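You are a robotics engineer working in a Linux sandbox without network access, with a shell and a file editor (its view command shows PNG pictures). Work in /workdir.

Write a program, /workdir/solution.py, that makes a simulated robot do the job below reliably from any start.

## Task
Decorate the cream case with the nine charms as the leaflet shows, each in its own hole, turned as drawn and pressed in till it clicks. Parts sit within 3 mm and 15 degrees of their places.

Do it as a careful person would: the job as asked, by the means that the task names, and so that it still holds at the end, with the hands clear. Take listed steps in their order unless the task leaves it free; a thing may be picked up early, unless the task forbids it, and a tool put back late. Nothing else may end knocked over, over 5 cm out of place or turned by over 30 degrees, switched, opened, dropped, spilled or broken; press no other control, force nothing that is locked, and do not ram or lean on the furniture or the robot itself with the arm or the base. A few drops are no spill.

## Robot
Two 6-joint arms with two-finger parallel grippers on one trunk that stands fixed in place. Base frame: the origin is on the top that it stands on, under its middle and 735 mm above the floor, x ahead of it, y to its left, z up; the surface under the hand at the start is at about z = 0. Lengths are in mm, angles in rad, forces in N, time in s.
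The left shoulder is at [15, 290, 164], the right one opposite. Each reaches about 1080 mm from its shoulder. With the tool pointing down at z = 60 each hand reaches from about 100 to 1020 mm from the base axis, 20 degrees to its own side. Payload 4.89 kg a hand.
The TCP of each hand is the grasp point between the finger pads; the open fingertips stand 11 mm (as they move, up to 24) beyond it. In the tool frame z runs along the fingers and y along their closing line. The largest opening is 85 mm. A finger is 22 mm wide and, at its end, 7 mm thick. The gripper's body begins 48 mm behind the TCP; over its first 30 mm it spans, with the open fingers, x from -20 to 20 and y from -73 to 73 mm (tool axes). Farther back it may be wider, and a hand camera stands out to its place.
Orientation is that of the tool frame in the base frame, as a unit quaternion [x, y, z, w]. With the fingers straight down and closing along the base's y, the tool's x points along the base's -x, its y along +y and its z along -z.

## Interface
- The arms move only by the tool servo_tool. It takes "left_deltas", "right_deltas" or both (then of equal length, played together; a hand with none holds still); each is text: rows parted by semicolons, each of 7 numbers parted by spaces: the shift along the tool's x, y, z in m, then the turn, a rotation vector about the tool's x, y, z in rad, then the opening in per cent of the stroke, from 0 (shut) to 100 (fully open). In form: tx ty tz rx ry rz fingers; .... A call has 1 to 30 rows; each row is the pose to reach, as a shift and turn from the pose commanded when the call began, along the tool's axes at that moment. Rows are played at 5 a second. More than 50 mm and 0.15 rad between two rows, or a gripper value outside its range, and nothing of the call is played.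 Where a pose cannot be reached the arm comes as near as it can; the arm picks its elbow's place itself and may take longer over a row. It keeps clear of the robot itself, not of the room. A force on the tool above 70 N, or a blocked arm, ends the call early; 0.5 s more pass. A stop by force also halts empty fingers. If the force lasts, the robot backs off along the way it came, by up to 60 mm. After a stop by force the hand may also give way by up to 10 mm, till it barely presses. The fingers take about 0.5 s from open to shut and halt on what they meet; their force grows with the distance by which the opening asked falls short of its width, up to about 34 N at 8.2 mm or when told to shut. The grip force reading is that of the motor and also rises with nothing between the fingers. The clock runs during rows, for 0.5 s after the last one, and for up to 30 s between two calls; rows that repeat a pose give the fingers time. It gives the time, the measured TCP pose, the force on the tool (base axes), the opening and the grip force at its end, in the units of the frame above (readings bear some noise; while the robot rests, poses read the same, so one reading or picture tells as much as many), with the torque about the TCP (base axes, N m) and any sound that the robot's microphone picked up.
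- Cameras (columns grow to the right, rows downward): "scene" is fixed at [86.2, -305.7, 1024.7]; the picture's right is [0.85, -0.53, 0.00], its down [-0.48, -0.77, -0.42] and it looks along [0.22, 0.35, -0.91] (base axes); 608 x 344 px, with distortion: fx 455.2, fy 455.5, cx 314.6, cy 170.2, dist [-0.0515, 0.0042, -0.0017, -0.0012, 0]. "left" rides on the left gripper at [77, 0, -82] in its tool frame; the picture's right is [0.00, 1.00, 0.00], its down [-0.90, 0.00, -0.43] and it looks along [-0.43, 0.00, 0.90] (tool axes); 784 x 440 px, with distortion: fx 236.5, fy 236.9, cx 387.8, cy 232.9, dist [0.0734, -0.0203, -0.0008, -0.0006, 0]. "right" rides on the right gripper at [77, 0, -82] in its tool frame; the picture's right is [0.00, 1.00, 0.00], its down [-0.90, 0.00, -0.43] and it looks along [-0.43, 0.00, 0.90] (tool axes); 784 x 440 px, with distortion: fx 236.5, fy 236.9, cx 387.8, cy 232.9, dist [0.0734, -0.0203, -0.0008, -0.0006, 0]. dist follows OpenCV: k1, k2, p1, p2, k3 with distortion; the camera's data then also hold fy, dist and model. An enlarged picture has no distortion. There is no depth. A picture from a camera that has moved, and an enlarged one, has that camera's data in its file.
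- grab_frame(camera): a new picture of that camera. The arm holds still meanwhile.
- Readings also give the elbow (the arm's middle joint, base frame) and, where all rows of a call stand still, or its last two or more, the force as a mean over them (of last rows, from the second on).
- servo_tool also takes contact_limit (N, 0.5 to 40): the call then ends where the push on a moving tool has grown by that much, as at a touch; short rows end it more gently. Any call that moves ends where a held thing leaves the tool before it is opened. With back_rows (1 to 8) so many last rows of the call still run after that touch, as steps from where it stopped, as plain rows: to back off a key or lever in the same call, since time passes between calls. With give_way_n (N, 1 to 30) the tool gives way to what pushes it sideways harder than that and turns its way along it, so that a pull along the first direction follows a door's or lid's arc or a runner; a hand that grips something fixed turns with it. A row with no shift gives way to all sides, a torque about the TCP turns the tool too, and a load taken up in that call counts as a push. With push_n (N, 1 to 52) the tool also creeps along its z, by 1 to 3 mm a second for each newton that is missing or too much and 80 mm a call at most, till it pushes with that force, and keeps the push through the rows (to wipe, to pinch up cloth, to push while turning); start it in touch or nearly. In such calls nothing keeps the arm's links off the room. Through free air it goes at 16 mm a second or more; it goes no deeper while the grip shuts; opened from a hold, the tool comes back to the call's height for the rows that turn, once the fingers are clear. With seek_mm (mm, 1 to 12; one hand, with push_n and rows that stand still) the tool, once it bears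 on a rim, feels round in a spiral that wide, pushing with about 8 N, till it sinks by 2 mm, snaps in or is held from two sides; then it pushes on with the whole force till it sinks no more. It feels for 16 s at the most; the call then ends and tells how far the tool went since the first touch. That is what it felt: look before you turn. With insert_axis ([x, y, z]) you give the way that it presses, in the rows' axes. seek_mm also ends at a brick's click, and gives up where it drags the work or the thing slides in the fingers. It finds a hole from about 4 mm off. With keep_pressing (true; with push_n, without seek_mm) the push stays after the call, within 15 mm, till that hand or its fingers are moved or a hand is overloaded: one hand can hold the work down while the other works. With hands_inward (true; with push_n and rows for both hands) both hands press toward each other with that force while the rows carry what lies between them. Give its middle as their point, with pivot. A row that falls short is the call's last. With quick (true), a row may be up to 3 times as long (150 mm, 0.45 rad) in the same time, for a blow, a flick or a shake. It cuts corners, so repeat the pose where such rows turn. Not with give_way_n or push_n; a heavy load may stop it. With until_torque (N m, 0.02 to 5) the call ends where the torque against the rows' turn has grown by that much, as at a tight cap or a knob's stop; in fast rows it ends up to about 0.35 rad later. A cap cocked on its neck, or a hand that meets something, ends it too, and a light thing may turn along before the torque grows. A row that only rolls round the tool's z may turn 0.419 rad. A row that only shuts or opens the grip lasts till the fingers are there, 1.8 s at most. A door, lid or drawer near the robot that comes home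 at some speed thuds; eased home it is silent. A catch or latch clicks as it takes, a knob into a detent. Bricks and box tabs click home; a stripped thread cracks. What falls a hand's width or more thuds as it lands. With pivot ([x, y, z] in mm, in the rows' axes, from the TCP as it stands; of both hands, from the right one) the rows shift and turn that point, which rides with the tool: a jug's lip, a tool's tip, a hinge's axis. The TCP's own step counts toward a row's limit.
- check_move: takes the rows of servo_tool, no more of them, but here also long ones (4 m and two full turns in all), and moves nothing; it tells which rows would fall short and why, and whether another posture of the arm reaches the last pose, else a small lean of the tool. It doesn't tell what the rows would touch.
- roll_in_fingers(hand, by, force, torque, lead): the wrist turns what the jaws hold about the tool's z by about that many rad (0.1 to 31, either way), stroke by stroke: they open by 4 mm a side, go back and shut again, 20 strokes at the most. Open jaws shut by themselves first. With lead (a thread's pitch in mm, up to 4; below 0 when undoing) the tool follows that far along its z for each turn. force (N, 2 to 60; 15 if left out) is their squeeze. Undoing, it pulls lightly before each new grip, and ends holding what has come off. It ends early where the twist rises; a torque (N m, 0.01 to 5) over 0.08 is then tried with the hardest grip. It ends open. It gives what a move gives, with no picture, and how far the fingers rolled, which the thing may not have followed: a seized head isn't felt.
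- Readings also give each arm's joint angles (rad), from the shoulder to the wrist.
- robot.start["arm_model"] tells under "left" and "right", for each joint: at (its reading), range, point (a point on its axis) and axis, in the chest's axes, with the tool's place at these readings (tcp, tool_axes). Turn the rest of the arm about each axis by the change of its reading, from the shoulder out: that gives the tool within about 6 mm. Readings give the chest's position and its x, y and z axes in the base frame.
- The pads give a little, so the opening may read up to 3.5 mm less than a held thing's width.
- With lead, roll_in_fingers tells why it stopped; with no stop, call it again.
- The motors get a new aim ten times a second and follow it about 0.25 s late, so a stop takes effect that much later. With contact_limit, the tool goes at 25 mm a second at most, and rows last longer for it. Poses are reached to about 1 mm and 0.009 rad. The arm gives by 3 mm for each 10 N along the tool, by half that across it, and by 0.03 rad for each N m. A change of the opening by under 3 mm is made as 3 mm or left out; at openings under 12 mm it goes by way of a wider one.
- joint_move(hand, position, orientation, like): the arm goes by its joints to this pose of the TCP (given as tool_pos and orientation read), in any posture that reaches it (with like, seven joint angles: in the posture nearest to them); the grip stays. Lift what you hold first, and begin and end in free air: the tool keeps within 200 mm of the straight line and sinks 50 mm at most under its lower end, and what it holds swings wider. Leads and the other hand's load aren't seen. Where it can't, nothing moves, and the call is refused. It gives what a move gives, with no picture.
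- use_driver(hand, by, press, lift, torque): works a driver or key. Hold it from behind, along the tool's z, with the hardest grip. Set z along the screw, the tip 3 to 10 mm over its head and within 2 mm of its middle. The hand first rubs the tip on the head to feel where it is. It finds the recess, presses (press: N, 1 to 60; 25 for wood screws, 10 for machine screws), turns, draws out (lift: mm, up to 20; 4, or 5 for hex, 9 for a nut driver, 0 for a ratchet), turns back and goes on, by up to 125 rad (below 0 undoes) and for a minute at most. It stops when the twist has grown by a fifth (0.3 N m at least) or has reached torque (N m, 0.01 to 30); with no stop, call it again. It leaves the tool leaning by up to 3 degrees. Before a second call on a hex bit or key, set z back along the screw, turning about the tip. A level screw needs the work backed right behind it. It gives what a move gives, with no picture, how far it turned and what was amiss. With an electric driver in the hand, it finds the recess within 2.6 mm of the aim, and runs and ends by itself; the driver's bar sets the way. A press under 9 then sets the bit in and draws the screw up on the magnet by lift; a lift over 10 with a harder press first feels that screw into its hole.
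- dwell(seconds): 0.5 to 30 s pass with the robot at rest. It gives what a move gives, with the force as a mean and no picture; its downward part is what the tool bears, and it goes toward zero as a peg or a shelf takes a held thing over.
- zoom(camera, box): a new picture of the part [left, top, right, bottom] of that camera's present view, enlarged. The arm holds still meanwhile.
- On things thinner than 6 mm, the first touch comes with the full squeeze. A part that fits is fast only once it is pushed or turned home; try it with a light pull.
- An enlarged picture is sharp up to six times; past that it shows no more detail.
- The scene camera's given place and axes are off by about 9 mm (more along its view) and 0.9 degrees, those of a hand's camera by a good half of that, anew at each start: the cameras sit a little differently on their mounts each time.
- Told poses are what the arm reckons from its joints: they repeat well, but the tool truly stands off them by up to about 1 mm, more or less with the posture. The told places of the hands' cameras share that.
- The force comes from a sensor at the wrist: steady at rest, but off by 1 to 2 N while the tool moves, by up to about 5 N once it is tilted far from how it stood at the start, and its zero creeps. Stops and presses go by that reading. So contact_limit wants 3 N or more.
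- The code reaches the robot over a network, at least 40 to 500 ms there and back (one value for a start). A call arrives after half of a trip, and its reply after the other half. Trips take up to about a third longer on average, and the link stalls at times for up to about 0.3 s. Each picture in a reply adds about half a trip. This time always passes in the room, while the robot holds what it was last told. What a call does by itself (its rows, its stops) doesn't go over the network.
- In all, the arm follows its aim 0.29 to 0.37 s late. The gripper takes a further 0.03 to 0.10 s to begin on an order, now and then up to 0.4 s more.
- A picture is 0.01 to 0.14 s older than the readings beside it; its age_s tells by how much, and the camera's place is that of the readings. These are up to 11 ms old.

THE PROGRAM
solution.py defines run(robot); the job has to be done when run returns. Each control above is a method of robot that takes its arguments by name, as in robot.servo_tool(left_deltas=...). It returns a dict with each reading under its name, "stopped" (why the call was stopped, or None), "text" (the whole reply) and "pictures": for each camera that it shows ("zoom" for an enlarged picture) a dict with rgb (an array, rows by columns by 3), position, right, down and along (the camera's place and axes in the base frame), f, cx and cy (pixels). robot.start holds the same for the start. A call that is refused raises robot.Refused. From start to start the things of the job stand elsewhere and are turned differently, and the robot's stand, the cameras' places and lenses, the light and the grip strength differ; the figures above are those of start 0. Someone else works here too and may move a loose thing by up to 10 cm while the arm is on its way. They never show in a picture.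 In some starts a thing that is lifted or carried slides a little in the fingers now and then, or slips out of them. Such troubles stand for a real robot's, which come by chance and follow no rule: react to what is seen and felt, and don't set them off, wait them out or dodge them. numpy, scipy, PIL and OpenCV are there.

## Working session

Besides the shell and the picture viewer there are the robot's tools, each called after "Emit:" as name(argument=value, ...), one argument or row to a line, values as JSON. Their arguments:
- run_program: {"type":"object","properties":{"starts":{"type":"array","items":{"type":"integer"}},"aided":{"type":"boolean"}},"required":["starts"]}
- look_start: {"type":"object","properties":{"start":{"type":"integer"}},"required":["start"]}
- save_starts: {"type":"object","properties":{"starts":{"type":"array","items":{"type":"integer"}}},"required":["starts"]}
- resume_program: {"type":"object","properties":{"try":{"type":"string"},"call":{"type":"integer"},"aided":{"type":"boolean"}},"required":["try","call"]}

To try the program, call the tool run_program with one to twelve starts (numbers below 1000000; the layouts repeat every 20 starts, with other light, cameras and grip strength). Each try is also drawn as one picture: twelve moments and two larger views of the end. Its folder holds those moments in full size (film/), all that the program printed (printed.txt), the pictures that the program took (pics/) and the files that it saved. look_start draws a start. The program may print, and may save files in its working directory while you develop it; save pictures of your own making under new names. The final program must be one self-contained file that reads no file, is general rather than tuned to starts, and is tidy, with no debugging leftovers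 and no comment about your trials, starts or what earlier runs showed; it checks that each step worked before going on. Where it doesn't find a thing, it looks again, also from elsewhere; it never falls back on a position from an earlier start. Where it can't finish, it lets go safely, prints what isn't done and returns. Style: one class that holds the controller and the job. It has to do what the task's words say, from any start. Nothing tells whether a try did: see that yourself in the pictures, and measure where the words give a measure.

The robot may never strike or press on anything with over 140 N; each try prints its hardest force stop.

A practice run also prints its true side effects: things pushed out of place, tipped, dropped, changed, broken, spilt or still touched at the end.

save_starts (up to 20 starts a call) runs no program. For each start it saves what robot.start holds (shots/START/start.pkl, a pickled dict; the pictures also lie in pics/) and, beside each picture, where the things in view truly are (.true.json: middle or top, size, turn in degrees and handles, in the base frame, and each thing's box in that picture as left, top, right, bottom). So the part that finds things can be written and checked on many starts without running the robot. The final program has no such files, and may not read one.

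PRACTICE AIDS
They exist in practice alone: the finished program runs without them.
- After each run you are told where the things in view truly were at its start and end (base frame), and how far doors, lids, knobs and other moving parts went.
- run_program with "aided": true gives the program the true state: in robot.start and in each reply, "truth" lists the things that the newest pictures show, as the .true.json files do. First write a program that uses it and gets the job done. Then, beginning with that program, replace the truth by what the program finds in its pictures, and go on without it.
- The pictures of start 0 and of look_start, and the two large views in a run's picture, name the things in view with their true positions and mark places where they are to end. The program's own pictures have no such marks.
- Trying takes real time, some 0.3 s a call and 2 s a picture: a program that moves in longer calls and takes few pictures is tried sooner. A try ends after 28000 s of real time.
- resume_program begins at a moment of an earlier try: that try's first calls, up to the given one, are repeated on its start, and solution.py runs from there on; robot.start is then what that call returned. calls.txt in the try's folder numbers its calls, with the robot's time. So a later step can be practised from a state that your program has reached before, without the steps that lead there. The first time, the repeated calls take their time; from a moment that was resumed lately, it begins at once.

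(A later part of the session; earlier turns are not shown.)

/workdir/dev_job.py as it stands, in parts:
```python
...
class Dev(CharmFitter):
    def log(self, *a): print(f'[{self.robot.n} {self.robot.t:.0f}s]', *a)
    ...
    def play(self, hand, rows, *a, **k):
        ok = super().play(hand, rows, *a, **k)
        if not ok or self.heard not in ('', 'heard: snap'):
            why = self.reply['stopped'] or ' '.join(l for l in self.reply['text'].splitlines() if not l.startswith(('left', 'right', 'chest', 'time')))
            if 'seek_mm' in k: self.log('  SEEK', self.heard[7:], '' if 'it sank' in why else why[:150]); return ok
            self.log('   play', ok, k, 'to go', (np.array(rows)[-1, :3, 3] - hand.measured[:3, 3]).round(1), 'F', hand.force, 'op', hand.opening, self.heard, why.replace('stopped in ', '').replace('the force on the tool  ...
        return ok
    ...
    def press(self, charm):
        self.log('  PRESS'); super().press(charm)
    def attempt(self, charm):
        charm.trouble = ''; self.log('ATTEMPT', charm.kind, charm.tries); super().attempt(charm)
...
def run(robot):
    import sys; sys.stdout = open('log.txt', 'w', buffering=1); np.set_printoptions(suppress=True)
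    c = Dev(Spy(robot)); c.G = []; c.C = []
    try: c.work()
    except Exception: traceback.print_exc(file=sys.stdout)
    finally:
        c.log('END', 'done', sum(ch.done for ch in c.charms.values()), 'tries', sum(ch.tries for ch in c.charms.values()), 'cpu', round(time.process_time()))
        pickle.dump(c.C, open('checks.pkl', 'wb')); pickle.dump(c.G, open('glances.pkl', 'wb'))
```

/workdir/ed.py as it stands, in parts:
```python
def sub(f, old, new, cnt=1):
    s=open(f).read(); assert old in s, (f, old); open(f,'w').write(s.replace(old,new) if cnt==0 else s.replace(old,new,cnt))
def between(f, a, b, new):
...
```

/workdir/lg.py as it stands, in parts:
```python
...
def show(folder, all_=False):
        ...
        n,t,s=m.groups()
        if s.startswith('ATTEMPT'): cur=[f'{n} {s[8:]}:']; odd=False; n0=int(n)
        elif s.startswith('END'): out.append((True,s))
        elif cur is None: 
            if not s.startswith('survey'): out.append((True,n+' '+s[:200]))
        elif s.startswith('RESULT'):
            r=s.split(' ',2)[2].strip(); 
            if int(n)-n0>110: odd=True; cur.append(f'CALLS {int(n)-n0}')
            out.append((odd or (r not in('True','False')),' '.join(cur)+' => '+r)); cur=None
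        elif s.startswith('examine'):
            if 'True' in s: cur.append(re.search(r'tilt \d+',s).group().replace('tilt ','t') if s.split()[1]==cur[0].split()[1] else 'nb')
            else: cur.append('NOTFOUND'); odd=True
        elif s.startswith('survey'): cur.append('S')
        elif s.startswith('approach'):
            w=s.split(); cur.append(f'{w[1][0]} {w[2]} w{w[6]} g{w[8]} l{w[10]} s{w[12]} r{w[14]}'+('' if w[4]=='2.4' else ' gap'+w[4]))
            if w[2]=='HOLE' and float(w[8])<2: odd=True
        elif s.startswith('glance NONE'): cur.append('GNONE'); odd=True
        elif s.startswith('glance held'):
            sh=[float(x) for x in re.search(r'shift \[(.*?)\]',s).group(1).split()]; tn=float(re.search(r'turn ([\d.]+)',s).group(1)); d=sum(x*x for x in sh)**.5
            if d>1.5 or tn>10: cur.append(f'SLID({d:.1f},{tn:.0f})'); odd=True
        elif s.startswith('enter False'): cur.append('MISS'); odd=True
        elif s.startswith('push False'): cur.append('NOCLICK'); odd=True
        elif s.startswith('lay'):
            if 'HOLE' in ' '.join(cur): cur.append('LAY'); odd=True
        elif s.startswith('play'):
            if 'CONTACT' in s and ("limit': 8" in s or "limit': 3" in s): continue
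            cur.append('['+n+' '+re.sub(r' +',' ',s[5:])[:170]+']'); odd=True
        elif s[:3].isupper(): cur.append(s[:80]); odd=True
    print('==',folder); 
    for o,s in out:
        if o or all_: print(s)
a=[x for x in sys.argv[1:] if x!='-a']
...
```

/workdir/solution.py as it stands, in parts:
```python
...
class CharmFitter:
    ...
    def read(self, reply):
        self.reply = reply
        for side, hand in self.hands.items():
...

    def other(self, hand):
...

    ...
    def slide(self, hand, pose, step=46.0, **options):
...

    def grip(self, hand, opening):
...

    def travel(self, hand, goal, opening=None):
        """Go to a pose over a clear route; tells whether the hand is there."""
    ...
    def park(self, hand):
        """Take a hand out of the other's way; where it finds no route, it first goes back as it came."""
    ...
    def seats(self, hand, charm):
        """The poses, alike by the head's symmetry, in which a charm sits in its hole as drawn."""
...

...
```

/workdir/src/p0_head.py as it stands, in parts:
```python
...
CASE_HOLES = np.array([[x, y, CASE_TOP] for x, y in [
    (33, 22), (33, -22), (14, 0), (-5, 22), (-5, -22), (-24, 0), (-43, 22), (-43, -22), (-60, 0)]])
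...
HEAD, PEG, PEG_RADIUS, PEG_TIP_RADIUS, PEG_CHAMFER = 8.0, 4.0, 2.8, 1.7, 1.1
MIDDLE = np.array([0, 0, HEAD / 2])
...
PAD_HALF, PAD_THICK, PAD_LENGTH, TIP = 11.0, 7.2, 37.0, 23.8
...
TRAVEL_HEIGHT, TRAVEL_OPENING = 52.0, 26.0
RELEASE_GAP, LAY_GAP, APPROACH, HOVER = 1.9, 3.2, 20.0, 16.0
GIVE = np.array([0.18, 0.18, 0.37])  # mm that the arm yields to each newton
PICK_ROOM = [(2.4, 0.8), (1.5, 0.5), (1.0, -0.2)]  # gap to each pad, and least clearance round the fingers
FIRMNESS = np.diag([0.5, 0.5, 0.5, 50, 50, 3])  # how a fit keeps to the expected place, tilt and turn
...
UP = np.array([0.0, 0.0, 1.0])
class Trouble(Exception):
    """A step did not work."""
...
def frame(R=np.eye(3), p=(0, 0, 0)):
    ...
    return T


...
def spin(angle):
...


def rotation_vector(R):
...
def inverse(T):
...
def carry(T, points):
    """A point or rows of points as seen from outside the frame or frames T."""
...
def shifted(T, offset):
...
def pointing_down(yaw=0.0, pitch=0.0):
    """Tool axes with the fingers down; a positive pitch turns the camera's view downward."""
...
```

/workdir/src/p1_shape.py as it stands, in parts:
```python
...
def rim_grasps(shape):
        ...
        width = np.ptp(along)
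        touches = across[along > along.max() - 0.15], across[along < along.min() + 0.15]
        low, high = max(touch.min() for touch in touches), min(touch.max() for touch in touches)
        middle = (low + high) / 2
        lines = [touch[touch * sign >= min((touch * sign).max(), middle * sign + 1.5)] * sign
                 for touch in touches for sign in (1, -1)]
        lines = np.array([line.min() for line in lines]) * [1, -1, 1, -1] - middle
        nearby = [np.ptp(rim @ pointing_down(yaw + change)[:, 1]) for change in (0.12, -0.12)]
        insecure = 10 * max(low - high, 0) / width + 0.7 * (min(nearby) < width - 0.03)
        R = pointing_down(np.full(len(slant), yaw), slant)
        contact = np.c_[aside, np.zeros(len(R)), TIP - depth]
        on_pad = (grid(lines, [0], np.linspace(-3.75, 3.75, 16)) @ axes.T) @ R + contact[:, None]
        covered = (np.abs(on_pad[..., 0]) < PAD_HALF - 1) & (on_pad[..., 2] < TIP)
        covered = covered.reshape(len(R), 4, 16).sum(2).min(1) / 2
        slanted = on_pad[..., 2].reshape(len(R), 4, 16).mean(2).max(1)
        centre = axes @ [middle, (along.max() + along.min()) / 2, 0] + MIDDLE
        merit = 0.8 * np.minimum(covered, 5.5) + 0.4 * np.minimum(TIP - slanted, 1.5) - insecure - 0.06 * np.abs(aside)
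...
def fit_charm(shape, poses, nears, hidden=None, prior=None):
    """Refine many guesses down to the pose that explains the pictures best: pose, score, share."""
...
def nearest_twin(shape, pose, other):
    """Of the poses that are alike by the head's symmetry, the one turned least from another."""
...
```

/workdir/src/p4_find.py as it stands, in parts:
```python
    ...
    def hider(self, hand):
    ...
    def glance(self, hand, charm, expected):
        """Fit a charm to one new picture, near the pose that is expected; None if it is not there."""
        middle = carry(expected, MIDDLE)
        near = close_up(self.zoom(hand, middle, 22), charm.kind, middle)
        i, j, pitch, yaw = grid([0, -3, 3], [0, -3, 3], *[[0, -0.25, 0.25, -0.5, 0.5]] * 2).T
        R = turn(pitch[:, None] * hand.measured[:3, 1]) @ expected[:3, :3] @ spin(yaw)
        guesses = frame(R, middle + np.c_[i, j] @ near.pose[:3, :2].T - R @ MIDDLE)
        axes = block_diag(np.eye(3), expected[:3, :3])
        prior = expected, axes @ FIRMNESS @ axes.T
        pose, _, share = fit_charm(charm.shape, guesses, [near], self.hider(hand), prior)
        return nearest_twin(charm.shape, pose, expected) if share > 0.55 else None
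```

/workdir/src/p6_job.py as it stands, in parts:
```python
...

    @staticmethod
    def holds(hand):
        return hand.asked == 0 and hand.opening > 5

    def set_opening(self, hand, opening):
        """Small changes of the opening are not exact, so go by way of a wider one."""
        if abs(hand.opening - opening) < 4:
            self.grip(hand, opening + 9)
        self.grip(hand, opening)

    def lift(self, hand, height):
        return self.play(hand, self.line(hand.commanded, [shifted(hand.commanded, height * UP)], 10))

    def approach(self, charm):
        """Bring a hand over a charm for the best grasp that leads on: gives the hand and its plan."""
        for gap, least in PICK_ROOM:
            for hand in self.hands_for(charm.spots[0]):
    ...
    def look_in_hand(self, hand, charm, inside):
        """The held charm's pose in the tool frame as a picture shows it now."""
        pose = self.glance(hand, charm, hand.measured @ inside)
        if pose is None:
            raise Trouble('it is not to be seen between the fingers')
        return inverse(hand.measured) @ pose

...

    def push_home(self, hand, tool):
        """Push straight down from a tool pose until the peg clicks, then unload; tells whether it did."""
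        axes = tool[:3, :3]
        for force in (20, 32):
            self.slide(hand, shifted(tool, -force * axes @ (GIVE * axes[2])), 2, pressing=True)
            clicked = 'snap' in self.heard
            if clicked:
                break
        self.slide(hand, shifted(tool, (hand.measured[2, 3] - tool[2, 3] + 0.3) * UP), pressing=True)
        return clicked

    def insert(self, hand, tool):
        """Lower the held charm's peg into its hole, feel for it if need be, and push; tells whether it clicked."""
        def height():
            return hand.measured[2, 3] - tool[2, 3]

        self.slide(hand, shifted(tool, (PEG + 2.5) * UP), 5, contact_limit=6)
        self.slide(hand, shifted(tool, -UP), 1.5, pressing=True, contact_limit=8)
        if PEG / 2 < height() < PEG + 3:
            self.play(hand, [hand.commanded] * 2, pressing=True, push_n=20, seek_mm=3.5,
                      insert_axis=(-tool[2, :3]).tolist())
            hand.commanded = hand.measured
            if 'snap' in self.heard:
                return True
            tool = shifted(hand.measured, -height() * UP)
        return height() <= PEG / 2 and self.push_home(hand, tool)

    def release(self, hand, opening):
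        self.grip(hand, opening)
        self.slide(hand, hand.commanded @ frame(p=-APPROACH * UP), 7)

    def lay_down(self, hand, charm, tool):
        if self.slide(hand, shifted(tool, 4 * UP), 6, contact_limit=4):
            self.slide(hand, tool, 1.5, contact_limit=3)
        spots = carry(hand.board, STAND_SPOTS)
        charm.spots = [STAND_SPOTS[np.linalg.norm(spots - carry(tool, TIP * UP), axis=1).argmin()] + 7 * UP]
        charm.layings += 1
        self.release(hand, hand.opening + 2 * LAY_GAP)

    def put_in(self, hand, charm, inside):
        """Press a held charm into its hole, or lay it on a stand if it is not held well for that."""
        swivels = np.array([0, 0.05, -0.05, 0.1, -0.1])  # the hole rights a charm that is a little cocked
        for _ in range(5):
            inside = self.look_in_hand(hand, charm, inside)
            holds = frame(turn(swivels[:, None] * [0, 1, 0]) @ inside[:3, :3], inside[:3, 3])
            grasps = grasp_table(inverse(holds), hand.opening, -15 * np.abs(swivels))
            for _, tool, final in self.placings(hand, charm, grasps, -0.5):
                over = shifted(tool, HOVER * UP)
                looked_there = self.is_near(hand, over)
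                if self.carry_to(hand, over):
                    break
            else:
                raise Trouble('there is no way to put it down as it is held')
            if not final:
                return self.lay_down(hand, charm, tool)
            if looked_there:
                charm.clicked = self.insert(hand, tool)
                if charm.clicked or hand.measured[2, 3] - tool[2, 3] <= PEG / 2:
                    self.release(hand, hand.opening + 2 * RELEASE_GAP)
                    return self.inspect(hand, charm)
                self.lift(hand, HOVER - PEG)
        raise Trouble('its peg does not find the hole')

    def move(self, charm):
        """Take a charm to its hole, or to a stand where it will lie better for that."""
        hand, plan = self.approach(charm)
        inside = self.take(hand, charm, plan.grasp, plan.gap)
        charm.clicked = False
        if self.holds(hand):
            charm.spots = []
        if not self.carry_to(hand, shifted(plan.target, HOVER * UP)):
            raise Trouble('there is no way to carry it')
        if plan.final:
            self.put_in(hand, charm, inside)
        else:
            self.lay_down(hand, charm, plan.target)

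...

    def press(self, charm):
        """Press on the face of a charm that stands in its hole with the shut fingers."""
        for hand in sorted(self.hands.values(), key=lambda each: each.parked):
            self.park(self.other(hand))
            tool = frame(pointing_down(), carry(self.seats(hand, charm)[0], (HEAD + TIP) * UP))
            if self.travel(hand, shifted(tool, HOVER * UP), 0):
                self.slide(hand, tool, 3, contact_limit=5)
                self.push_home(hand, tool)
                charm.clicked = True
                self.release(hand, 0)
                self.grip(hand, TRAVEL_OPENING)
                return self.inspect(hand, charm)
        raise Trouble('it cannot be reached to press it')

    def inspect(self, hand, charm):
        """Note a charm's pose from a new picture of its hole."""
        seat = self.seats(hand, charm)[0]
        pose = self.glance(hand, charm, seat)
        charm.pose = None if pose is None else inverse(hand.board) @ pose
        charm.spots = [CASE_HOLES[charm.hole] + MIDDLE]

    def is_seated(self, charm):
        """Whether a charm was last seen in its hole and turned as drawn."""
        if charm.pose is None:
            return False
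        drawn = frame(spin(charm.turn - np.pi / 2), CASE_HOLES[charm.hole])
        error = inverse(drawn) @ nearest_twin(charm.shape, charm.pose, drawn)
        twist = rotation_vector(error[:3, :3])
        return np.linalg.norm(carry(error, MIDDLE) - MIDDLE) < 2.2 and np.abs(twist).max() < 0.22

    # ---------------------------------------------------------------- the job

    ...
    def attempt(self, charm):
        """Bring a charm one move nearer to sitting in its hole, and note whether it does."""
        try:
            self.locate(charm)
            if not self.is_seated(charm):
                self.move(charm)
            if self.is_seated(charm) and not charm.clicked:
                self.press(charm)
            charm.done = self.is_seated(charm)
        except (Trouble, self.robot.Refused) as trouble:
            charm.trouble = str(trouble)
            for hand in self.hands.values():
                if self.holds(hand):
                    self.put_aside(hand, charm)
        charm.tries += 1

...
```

```bash
cd /workdir && export OMP_NUM_THREADS=1 OPENBLAS_NUM_THREADS=1 && cat > /tmp/e5.py <<'E'
from ed import *
sub('src/p1_shape.py', "+ 0.7 * (min(nearby) < width - 0.03)", "+ 1.6 * (min(nearby) < width - 0.03)")
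f='src/p4_find.py'
between(f, "        prior = expected, axes @ FIRMNESS", None, '''        stiffness = axes @ FIRMNESS @ axes.T
        pose, score, share = fit_charm(charm.shape, guesses, [near], self.hider(hand), (expected, stiffness))
        if self.holds(hand):
            turned = fit_charm(charm.shape, guesses, [near], self.hider(hand), (expected, stiffness / 10))
            if turned[1] > score + 5:
                pose, score, share = turned
        return nearest_twin(charm.shape, pose, expected) if share > 0.55 else None
''')
f='src/p6_job.py'
between(f, "    def push_home(self", "    def release(self", '''    def unload(self, hand):
        self.slide(hand, shifted(hand.commanded, ((hand.measured - hand.commanded)[2, 3] + 0.2) * UP), pressing=True)

    def insert(self, hand, charm, tool):
        """Lower the held charm's peg into its hole, feeling for it if need be; tells whether it is in."""
        self.slide(hand, shifted(tool, (PEG + 2.5) * UP), 5, contact_limit=6)
        self.slide(hand, shifted(tool, -UP), 1.5, pressing=True, contact_limit=8)
        height = (hand.measured - tool)[2, 3]
        entered = height < PEG / 2
        if not entered and height < PEG + 3:
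            self.play(hand, [hand.commanded] * 2, pressing=True, push_n=9, seek_mm=3.5,
                      insert_axis=(-tool[2, :3]).tolist())
            hand.commanded = hand.measured
            entered = 'it sank' in self.reply['text']
        charm.clicked = 'snap' in self.heard
        self.unload(hand)
        return entered or charm.clicked

''')
sub(f, '''            if looked_there:
                charm.clicked = self.insert(hand, tool)
                if charm.clicked or hand.measured[2, 3] - tool[2, 3] <= PEG / 2:
''', '''            if looked_there:
                if self.insert(hand, charm, tool):
''')
sub(f, '"""Press a held charm into its hole, or lay', '"""Set a held charm into its hole, or lay')
sub(f, '''        """The held charm's pose in the tool frame as a picture shows it now."""
''', '''        """The held charm's pose in the tool frame as a picture shows it now."""
        if not self.holds(hand):
            raise Trouble('it slipped out of the fingers')
''')
sub(f, '''        charm.clicked = False
        if self.holds(hand):''', '''        if self.holds(hand):''')
between(f, "    def press(self", "    def inspect(self", '''    def press(self, charm):
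        """Press on the face of a charm that stands in its hole with the shut fingers, until it clicks."""
        for hand in sorted(self.hands.values(), key=lambda each: each.parked):
            self.park(self.other(hand))
            face = carry(self.seats(hand, charm)[0], HEAD * UP)
            yaw = np.arctan2(-hand.commanded[0, 1], hand.commanded[1, 1])
            for tool in frame(pointing_down(np.array([yaw, 0, -hand.sign]), np.zeros(3)), face + TIP * UP):
                if self.travel(hand, shifted(tool, HOVER * UP)):
                    self.grip(hand, 0)
                    self.slide(hand, tool, 3, contact_limit=5)
                    if (hand.measured - tool)[2, 3] < PEG - 1:
                        for force in (20, 32):
                            if not charm.clicked:
                                self.slide(hand, shifted(tool, -force * GIVE * UP), 2, pressing=True)
                                charm.clicked = 'snap' in self.heard or force > 30
                    self.lift(hand, APPROACH + 12)
                    self.grip(hand, TRAVEL_OPENING)
                    return self.inspect(hand, charm)
        raise Trouble('it cannot be reached to press it')

''')
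sub('src/p0_head.py', "GIVE = np.array([0.18, 0.18, 0.37])  # mm that the arm yields to each newton", "GIVE = 0.37  # mm that the arm yields to each newton along the tool")
between(f, "    def is_seated(self", "    # ---------------------------------------------------------------- the job", '''    @staticmethod
    def misfit(charm):
        """How far from its seat a charm was last seen, and by how much it was turned from it."""
        if charm.pose is None:
            return np.inf, np.inf
        drawn = frame(spin(charm.turn - np.pi / 2), CASE_HOLES[charm.hole])
        error = inverse(drawn) @ nearest_twin(charm.shape, charm.pose, drawn)
        twist = rotation_vector(error[:3, :3]) * [0.6, 0.6, 1]
        return np.linalg.norm(carry(error, MIDDLE) - MIDDLE), np.abs(twist).max()

    def is_seated(self, charm):
        """Whether a charm is in its hole as drawn; stricter before the click, while it can be set anew."""
        distance, angle = self.misfit(charm)
        return distance < 2.8 and angle < (0.24 if charm.clicked else 0.14)

''')
sub(f, '''            if not self.is_seated(charm):
                self.move(charm)
''', '''            charm.clicked &= self.misfit(charm)[0] < 6
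            if not self.is_seated(charm):
                if charm.clicked:
                    raise Trouble('it is fast in its hole but not turned as drawn')
                self.move(charm)
''')
sub(f, "            charm.done = self.is_seated(charm)\n        except", "            charm.done = charm.clicked and self.is_seated(charm)\n        except")
d='dev_job.py'
sub(d, "def insert(self, hand, tool):\n        r = super().insert(hand, tool);", "def insert(self, hand, charm, tool):\n        r = super().insert(hand, charm, tool);")
between(d, "    def push_home(", "    def lay_down(", "")
sub(d, "        self.log('  PRESS'); super().press(charm)\n", "        self.snaps = 0; a = self.misfit(charm); super().press(charm); b = self.misfit(charm); self.log('  press' if self.snaps else '  NOSNAP', f'{a[0]:.1f} {np.degrees(a[1]):.0f} -> {b[0]:.1f} {np.degrees(b[1]):.0f}')\n")
sub(d, "        ok = super().play(hand, rows, *a, **k)\n", "        ok = super().play(hand, rows, *a, **k); self.snaps = getattr(self, 'snaps', 0) + ('snap' in self.heard)\n")
sub(d, "'' if 'it sank' in why else why[:150])", "'' if 'it sank' in self.reply['text'] else ' '.join(l for l in self.reply['text'].splitlines() if not l.startswith(('left', 'right', 'chest', 'time')))[:250])")
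sub('lg.py', """("limit': 8" in s or "limit': 3" in s)""", """("limit': 8" in s or "limit': 3" in s or ("limit': 5" in s and 'op 0.0' in s))""")
sub('lg.py', "            if 'CONTACT' in s and", "            if 'held thing left' in s and float(re.search(r'op ([\\d.]+)',s).group(1))>5: continue\n            if 'CONTACT' in s and")
sub('lg.py', "            if w[2]=='HOLE' and float(w[8])<2: odd=True\n", "            if w[4]!='2.4': odd=True\n")
sub('lg.py', "odd or (r not in('True','False'))", "odd or (r not in('True','False')) or (r=='False' and 'HOLE' in ' '.join(cur))")
sub('lg.py', "cur.append(s[:80]); odd=True", "cur.append(s[:280]); odd=odd or s.strip()!='SEEK'")
E
PYTHONPATH=. python /tmp/e5.py && ./mk.sh dev_job.py && python -c "import ast;ast.parse(open('solution.py').read())"
cat > ck.py <<'E'
# end-state check from the truth in a dev log
import sys,re
for f in sys.argv[1:]:
    L=open(f+'/log.txt').read().splitlines()
    print(f,[l for l in L if 'FINAL' in l][-1:])
E
python - <<'E'
from ed import *
sub('dev_job.py', "        c.log('END', 'done',", """        T = c.robot.T; case = T.get('steel case form') or T.get('cream charm case'); F = []
        for k, ch in c.charms.items():
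            t = [t for n, t in T.items() if n.endswith(k + ' charm')]
            if t and case:
                p = 360 / ch.shape.symmetry; F.append(f"{k[:2]}{(t[0]['yaw'] + 90 + p / 2) % p - p / 2:.0f}" + ('' if abs(t[0]['centre'][2] - 34) < 0.4 else f"Z{t[0]['centre'][2]}"))
        c.log('END', *F, 'done',""")
E
./mk.sh dev_job.py
```

```text
(no output)
```

Emit:
run_program(
  starts=[11,12,15,16],
  aided=true,
)

```text
start 11: the program ran to its end; ended at 628 s after 561 calls; force stops 0; side effects: none; picture: runs/025_start11/film.png
truly, at the start (base frame, mm): red heart charm middle [462.0, -51.0, 12.0], turned 172.0 degrees; yellow star charm middle [391.0, 277.0, 6.0], turned 29.0 degrees; pink flower charm middle [234.0, -121.0, 14.0], turned -147.0 degrees; green clover charm middle [462.0, 253.0, 12.0], turned -108.0 degrees; blue raindrop charm middle [372.0, -250.0, 12.0], turned 74.0 degrees; purple diamond charm middle [216.0, 120.0, 12.0], turned -17.0 degrees; black arrow charm middle [339.0, -282.0, 6.0], turned 85.0 degrees; orange sun charm middle [279.0, 227.0, 12.0], turned 37.0 degrees; teal hexagon charm middle [236.0, 197.0, 12.0], turned 123.0 degrees; charm case leaflet middle [620.0, 123.0, 133.0], turned -93.0 degrees; charm stand middle [345.0, -153.0, 12.0], turned -90.0 degrees; cream charm case middle [340.0, 5.0, 25.0], turned -90.0 degrees; steel case form middle [340.0, 5.0, 17.0], turned -90.0 degrees; charm case board middle [340.0, 5.0, 3.0], turned -90.0 degrees; charm stand middle [345.0, 162.0, 12.0], turned -90.0 degrees
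truly, at the end (base frame, mm): red heart charm middle [373.0, 27.0, 34.0], turned -90.0 degrees; yellow star charm middle [372.0, -17.0, 34.0], turned 54.0 degrees; pink flower charm middle [354.0, 5.0, 34.0], turned 30.0 degrees; green clover charm middle [335.0, 27.0, 34.0], turned -1.0 degrees; blue raindrop charm middle [336.0, -17.0, 34.0], turned -90.0 degrees; purple diamond charm middle [316.0, 5.0, 34.0], turned 87.0 degrees; black arrow charm middle [298.0, 27.0, 34.0], turned -90.0 degrees; orange sun charm middle [297.0, -17.0, 34.0], turned -119.0 degrees; teal hexagon charm middle [280.0, 5.0, 34.0], turned 92.0 degrees; charm stand middle [345.0, 162.0, 12.0], turned -90.0 degrees; charm stand middle [345.0, -153.0, 12.0], turned -90.0 degrees; charm case leaflet middle [620.0, 123.0, 133.0], turned -93.0 degrees

start 12: the program ran to its end; ended at 1062 s after 845 calls; force stops 0; side effects: none; picture: runs/025_start12/film.png
truly, at the start (base frame, mm): red heart charm middle [359.0, -40.0, 12.0], turned -153.0 degrees; pink flower charm middle [188.0, -117.0, 14.0], turned 100.0 degrees; green clover charm middle [309.0, 353.0, 6.0], turned -96.0 degrees; blue raindrop charm middle [367.0, -167.0, 12.0], turned -24.0 degrees; black arrow charm middle [244.0, -176.0, 12.0], turned -30.0 degrees; orange sun charm middle [120.0, 227.0, 6.0], turned 46.0 degrees; charm case leaflet middle [569.0, -2.0, 133.0], turned -83.0 degrees; charm stand middle [295.0, -102.0, 12.0], turned -90.0 degrees; cream charm case middle [290.0, 55.0, 25.0], turned -90.0 degrees; steel case form middle [290.0, 55.0, 17.0], turned -90.0 degrees; charm case board middle [290.0, 55.0, 3.0], turned -90.0 degrees
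truly, at the end (base frame, mm): red heart charm middle [323.0, 77.0, 34.0], turned -90.0 degrees; yellow star charm middle [322.0, 34.0, 34.0], turned 54.0 degrees; pink flower charm middle [304.0, 55.0, 34.0], turned 151.0 degrees; green clover charm middle [285.0, 77.0, 34.0], turned 91.0 degrees; blue raindrop charm middle [286.0, 33.0, 34.0], turned -89.0 degrees; purple diamond charm middle [266.0, 55.0, 34.0], turned 91.0 degrees; black arrow charm middle [248.0, 77.0, 34.0], turned -89.0 degrees; orange sun charm middle [247.0, 33.0, 34.0], turned 150.0 degrees; teal hexagon charm middle [230.0, 55.0, 34.0], turned 31.0 degrees; charm stand middle [295.0, -102.0, 12.0], turned -90.0 degrees; charm stand middle [295.0, 213.0, 12.0], turned -90.0 degrees

start 15: the program ran to its end; ended at 724 s after 561 calls; force stops 0; side effects: none; picture: runs/025_start15/film.png
truly, at the start (base frame, mm): red heart charm middle [424.0, -214.0, 11.0], turned -20.0 degrees; yellow star charm middle [208.0, 147.0, 12.0], turned -38.0 degrees; pink flower charm middle [212.0, -153.0, 12.0], turned -72.0 degrees; green clover charm middle [226.0, 205.0, 12.0], turned 142.0 degrees; blue raindrop charm middle [337.0, -233.0, 12.0], turned -177.0 degrees; purple diamond charm middle [372.0, 245.0, 12.0], turned -15.0 degrees; black arrow charm middle [426.0, -91.0, 14.0], turned 0.0 degrees; orange sun charm middle [220.0, 27.0, 12.0], turned 59.0 degrees; teal hexagon charm middle [291.0, 237.0, 12.0], turned 73.0 degrees; charm case leaflet middle [612.0, -71.0, 133.0], turned -87.0 degrees; cream charm case middle [340.0, 5.0, 25.0], turned -90.0 degrees; charm stand middle [345.0, -153.0, 12.0], turned -90.0 degrees; steel case form middle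 [340.0, 5.0, 17.0], turned -90.0 degrees; charm stand middle [345.0, 163.0, 12.0], turned -90.0 degrees; charm case board middle [340.0, 5.0, 3.0], turned -90.0 degrees
truly, at the end (base frame, mm): red heart charm middle [373.0, 27.0, 34.0], turned -92.0 degrees; yellow star charm middle [373.0, -18.0, 34.0], turned -162.0 degrees; pink flower charm middle [354.0, 5.0, 34.0], turned -149.0 degrees; green clover charm middle [335.0, 27.0, 34.0], turned 91.0 degrees; blue raindrop charm middle [336.0, -17.0, 34.0], turned -90.0 degrees; purple diamond charm middle [316.0, 5.0, 34.0], turned -94.0 degrees; black arrow charm middle [298.0, 27.0, 34.0], turned -91.0 degrees; orange sun charm middle [297.0, -17.0, 34.0], turned -62.0 degrees; teal hexagon charm middle [280.0, 5.0, 34.0], turned 31.0 degrees; charm stand middle [345.0, 163.0, 12.0], turned -90.0 degrees; charm stand middle [345.0, -153.0, 12.0], turned -90.0 degrees

start 16: the program ran to its end; ended at 701 s after 530 calls; force stops 0; side effects: none; picture: runs/025_start16/film.png
truly, at the start (base frame, mm): red heart charm middle [284.0, -322.0, 6.0], turned -168.0 degrees; yellow star charm middle [289.0, 173.0, 13.0], turned -174.0 degrees; pink flower charm middle [113.0, -239.0, 12.0], turned 62.0 degrees; green clover charm middle [178.0, 247.0, 6.0], turned -133.0 degrees; blue raindrop charm middle [369.0, -257.0, 12.0], turned -86.0 degrees; purple diamond charm middle [124.0, 108.0, 12.0], turned 10.0 degrees; black arrow charm middle [234.0, -293.0, 12.0], turned -166.0 degrees; orange sun charm middle [157.0, 53.0, 14.0], turned 167.0 degrees; teal hexagon charm middle [119.0, -1.0, 12.0], turned 15.0 degrees; charm case leaflet middle [533.0, -4.0, 133.0],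 turned -98.0 degrees; cream charm case middle [240.0, -45.0, 25.0], turned -90.0 degrees; steel case form middle [240.0, -45.0, 17.0], turned -90.0 degrees; charm stand middle [245.0, -202.0, 12.0], turned -90.0 degrees; charm case board middle [240.0, -45.0, 3.0], turned -90.0 degrees
truly, at the end (base frame, mm): red heart charm middle [274.0, -23.0, 34.0], turned -90.0 degrees; yellow star charm middle [274.0, -68.0, 34.0], turned -162.0 degrees; pink flower charm middle [255.0, -45.0, 34.0], turned -150.0 degrees; green clover charm middle [236.0, -23.0, 34.0], turned -90.0 degrees; blue raindrop charm middle [236.0, -67.0, 34.0], turned -91.0 degrees; purple diamond charm middle [217.0, -45.0, 34.0], turned 90.0 degrees; black arrow charm middle [198.0, -23.0, 34.0], turned -92.0 degrees; orange sun charm middle [197.0, -67.0, 34.0], turned -120.0 degrees; teal hexagon charm middle [181.0, -44.0, 34.0], turned 89.0 degrees; charm stand middle [245.0, 113.0, 12.0], turned -90.0 degrees; charm stand middle [245.0, -202.0, 12.0], turned -90.0 degrees
```

```bash
cd /workdir; ls; ls runs | tail -8; wc -l src/*.py dev_job.py; python lg.py runs/025_* | cut -c1-260 | head -120
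```

```text
cal.pkl
cal_003_start1_left.pkl
cal_003_start1_right.pkl
cal_003_start3_left.pkl
cal_003_start3_right.pkl
ck.py
dev_collect.py
dev_job.py
dev_post.py
dev_self.py
dev_tmp.py
dv.py
ed.py
fits.pkl
geo.py
lg.py
lib_head.py
mk.sh
mkset.py
pics
runs
set.pkl
shots
show.py
solution.py
src
start0
t1.py
t10.py
t11.py
t12.py
t13.py
t14.py
t15.py
t16.py
t17.py
t18.py
t19.py
t2.py
t20.py
t21.py
t22.py
t23.py
t24.py
t25.py
t26.py
t27.py
t28.py
t29.py
t3.py
t30.py
t31.py
t32.py
t33.py
t34.py
t35.py
t36.py
t37.py
t38.py
t39.py
t4.py
t40.py
t41.py
t5.py
t6.py
t7.py
t8.py
t9.py
v
024_start16
024_start17
024_start18
024_start19
025_start11
025_start12
025_start15
025_start16
  223 src/p0_head.py
  358 src/p1_shape.py
  297 src/p2_control.py
  216 src/p3_scene.py
  111 src/p4_find.py
  124 src/p5_plan.py
  261 src/p6_job.py
   86 dev_job.py
 1676 total
== runs/025_start11
115 flower 1: t28 r HOLE w18.1 g3.0 l28 s0 r4.8 SLID(0.2,26) => True
437 arrow 0: t1 r HOLE w17.8 g5.0 l1 s0 r6.4 [461 False {} to go [-13.2 94.2 -10.5] F [ 0. 0. -0.2] op 0.0 row 18 (right hand): the held thing left the tool] => False it slipped out of the fingers
461 arrow 1: S S t30 r HOLE w17.8 g3.4 l30 s0 r1.6 [506 False {'contact_limit': 5} to go [-1.1 -0.6 -1.2] F [-0.9 0. -1.5] op 22.4 row 4 (right hand): CONTACT] => False the fingers met something on their way to it
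507 arrow 2: t30 r HOLE w17.8 g3.4 l30 s0 r1.4 [525 False {'contact_limit': 5} to go [-0.5 -0.2 -1.1] F [-0.3 -0.5 -1.3] op 22.4 row 4 (right hand): CONTACT] => True
All nine charms are pressed in.
END he0 st0 fl0 cl-1 ra0 di-3 ar0 su1 he2 done 9 tries 12 cpu 57
== runs/025_start12
All nine charms are pressed in.
END he0 st0 fl1 cl1 ra1 di1 ar1 su0 he1 done 9 tries 24 cpu 85
== runs/025_start15
168 heart 0: t90 r st50 w8.0 g4.1 l19 s90 r-0.2 gap1.0 => False
234 diamond 0: t3 l HOLE w12.0 g5.0 l3 s0 r5.2 GNONE => False it has moved
251 diamond 1: NOTFOUND S S t39 l st30 w12.0 g3.4 l11 s40 r2.2 => False
All nine charms are pressed in.
END he-2 st0 fl1 cl1 ra0 di-4 ar-1 su-2 he1 done 9 tries 12 cpu 60
== runs/025_start16
248 raindrop 0: [250 False {} to go [ 3.1 -0.6 0. ] F [ 0.5 -0.3 -0.5] op 25.9] t0 r HOLE w14.5 g3.8 l0 s0 r7.1 => True
381 hexagon 0: t1 => False no grasp of it is in reach
All nine charms are pressed in.
END he0 st0 fl0 cl0 ra-1 di0 ar-2 su0 he-1 done 9 tries 12 cpu 60
```

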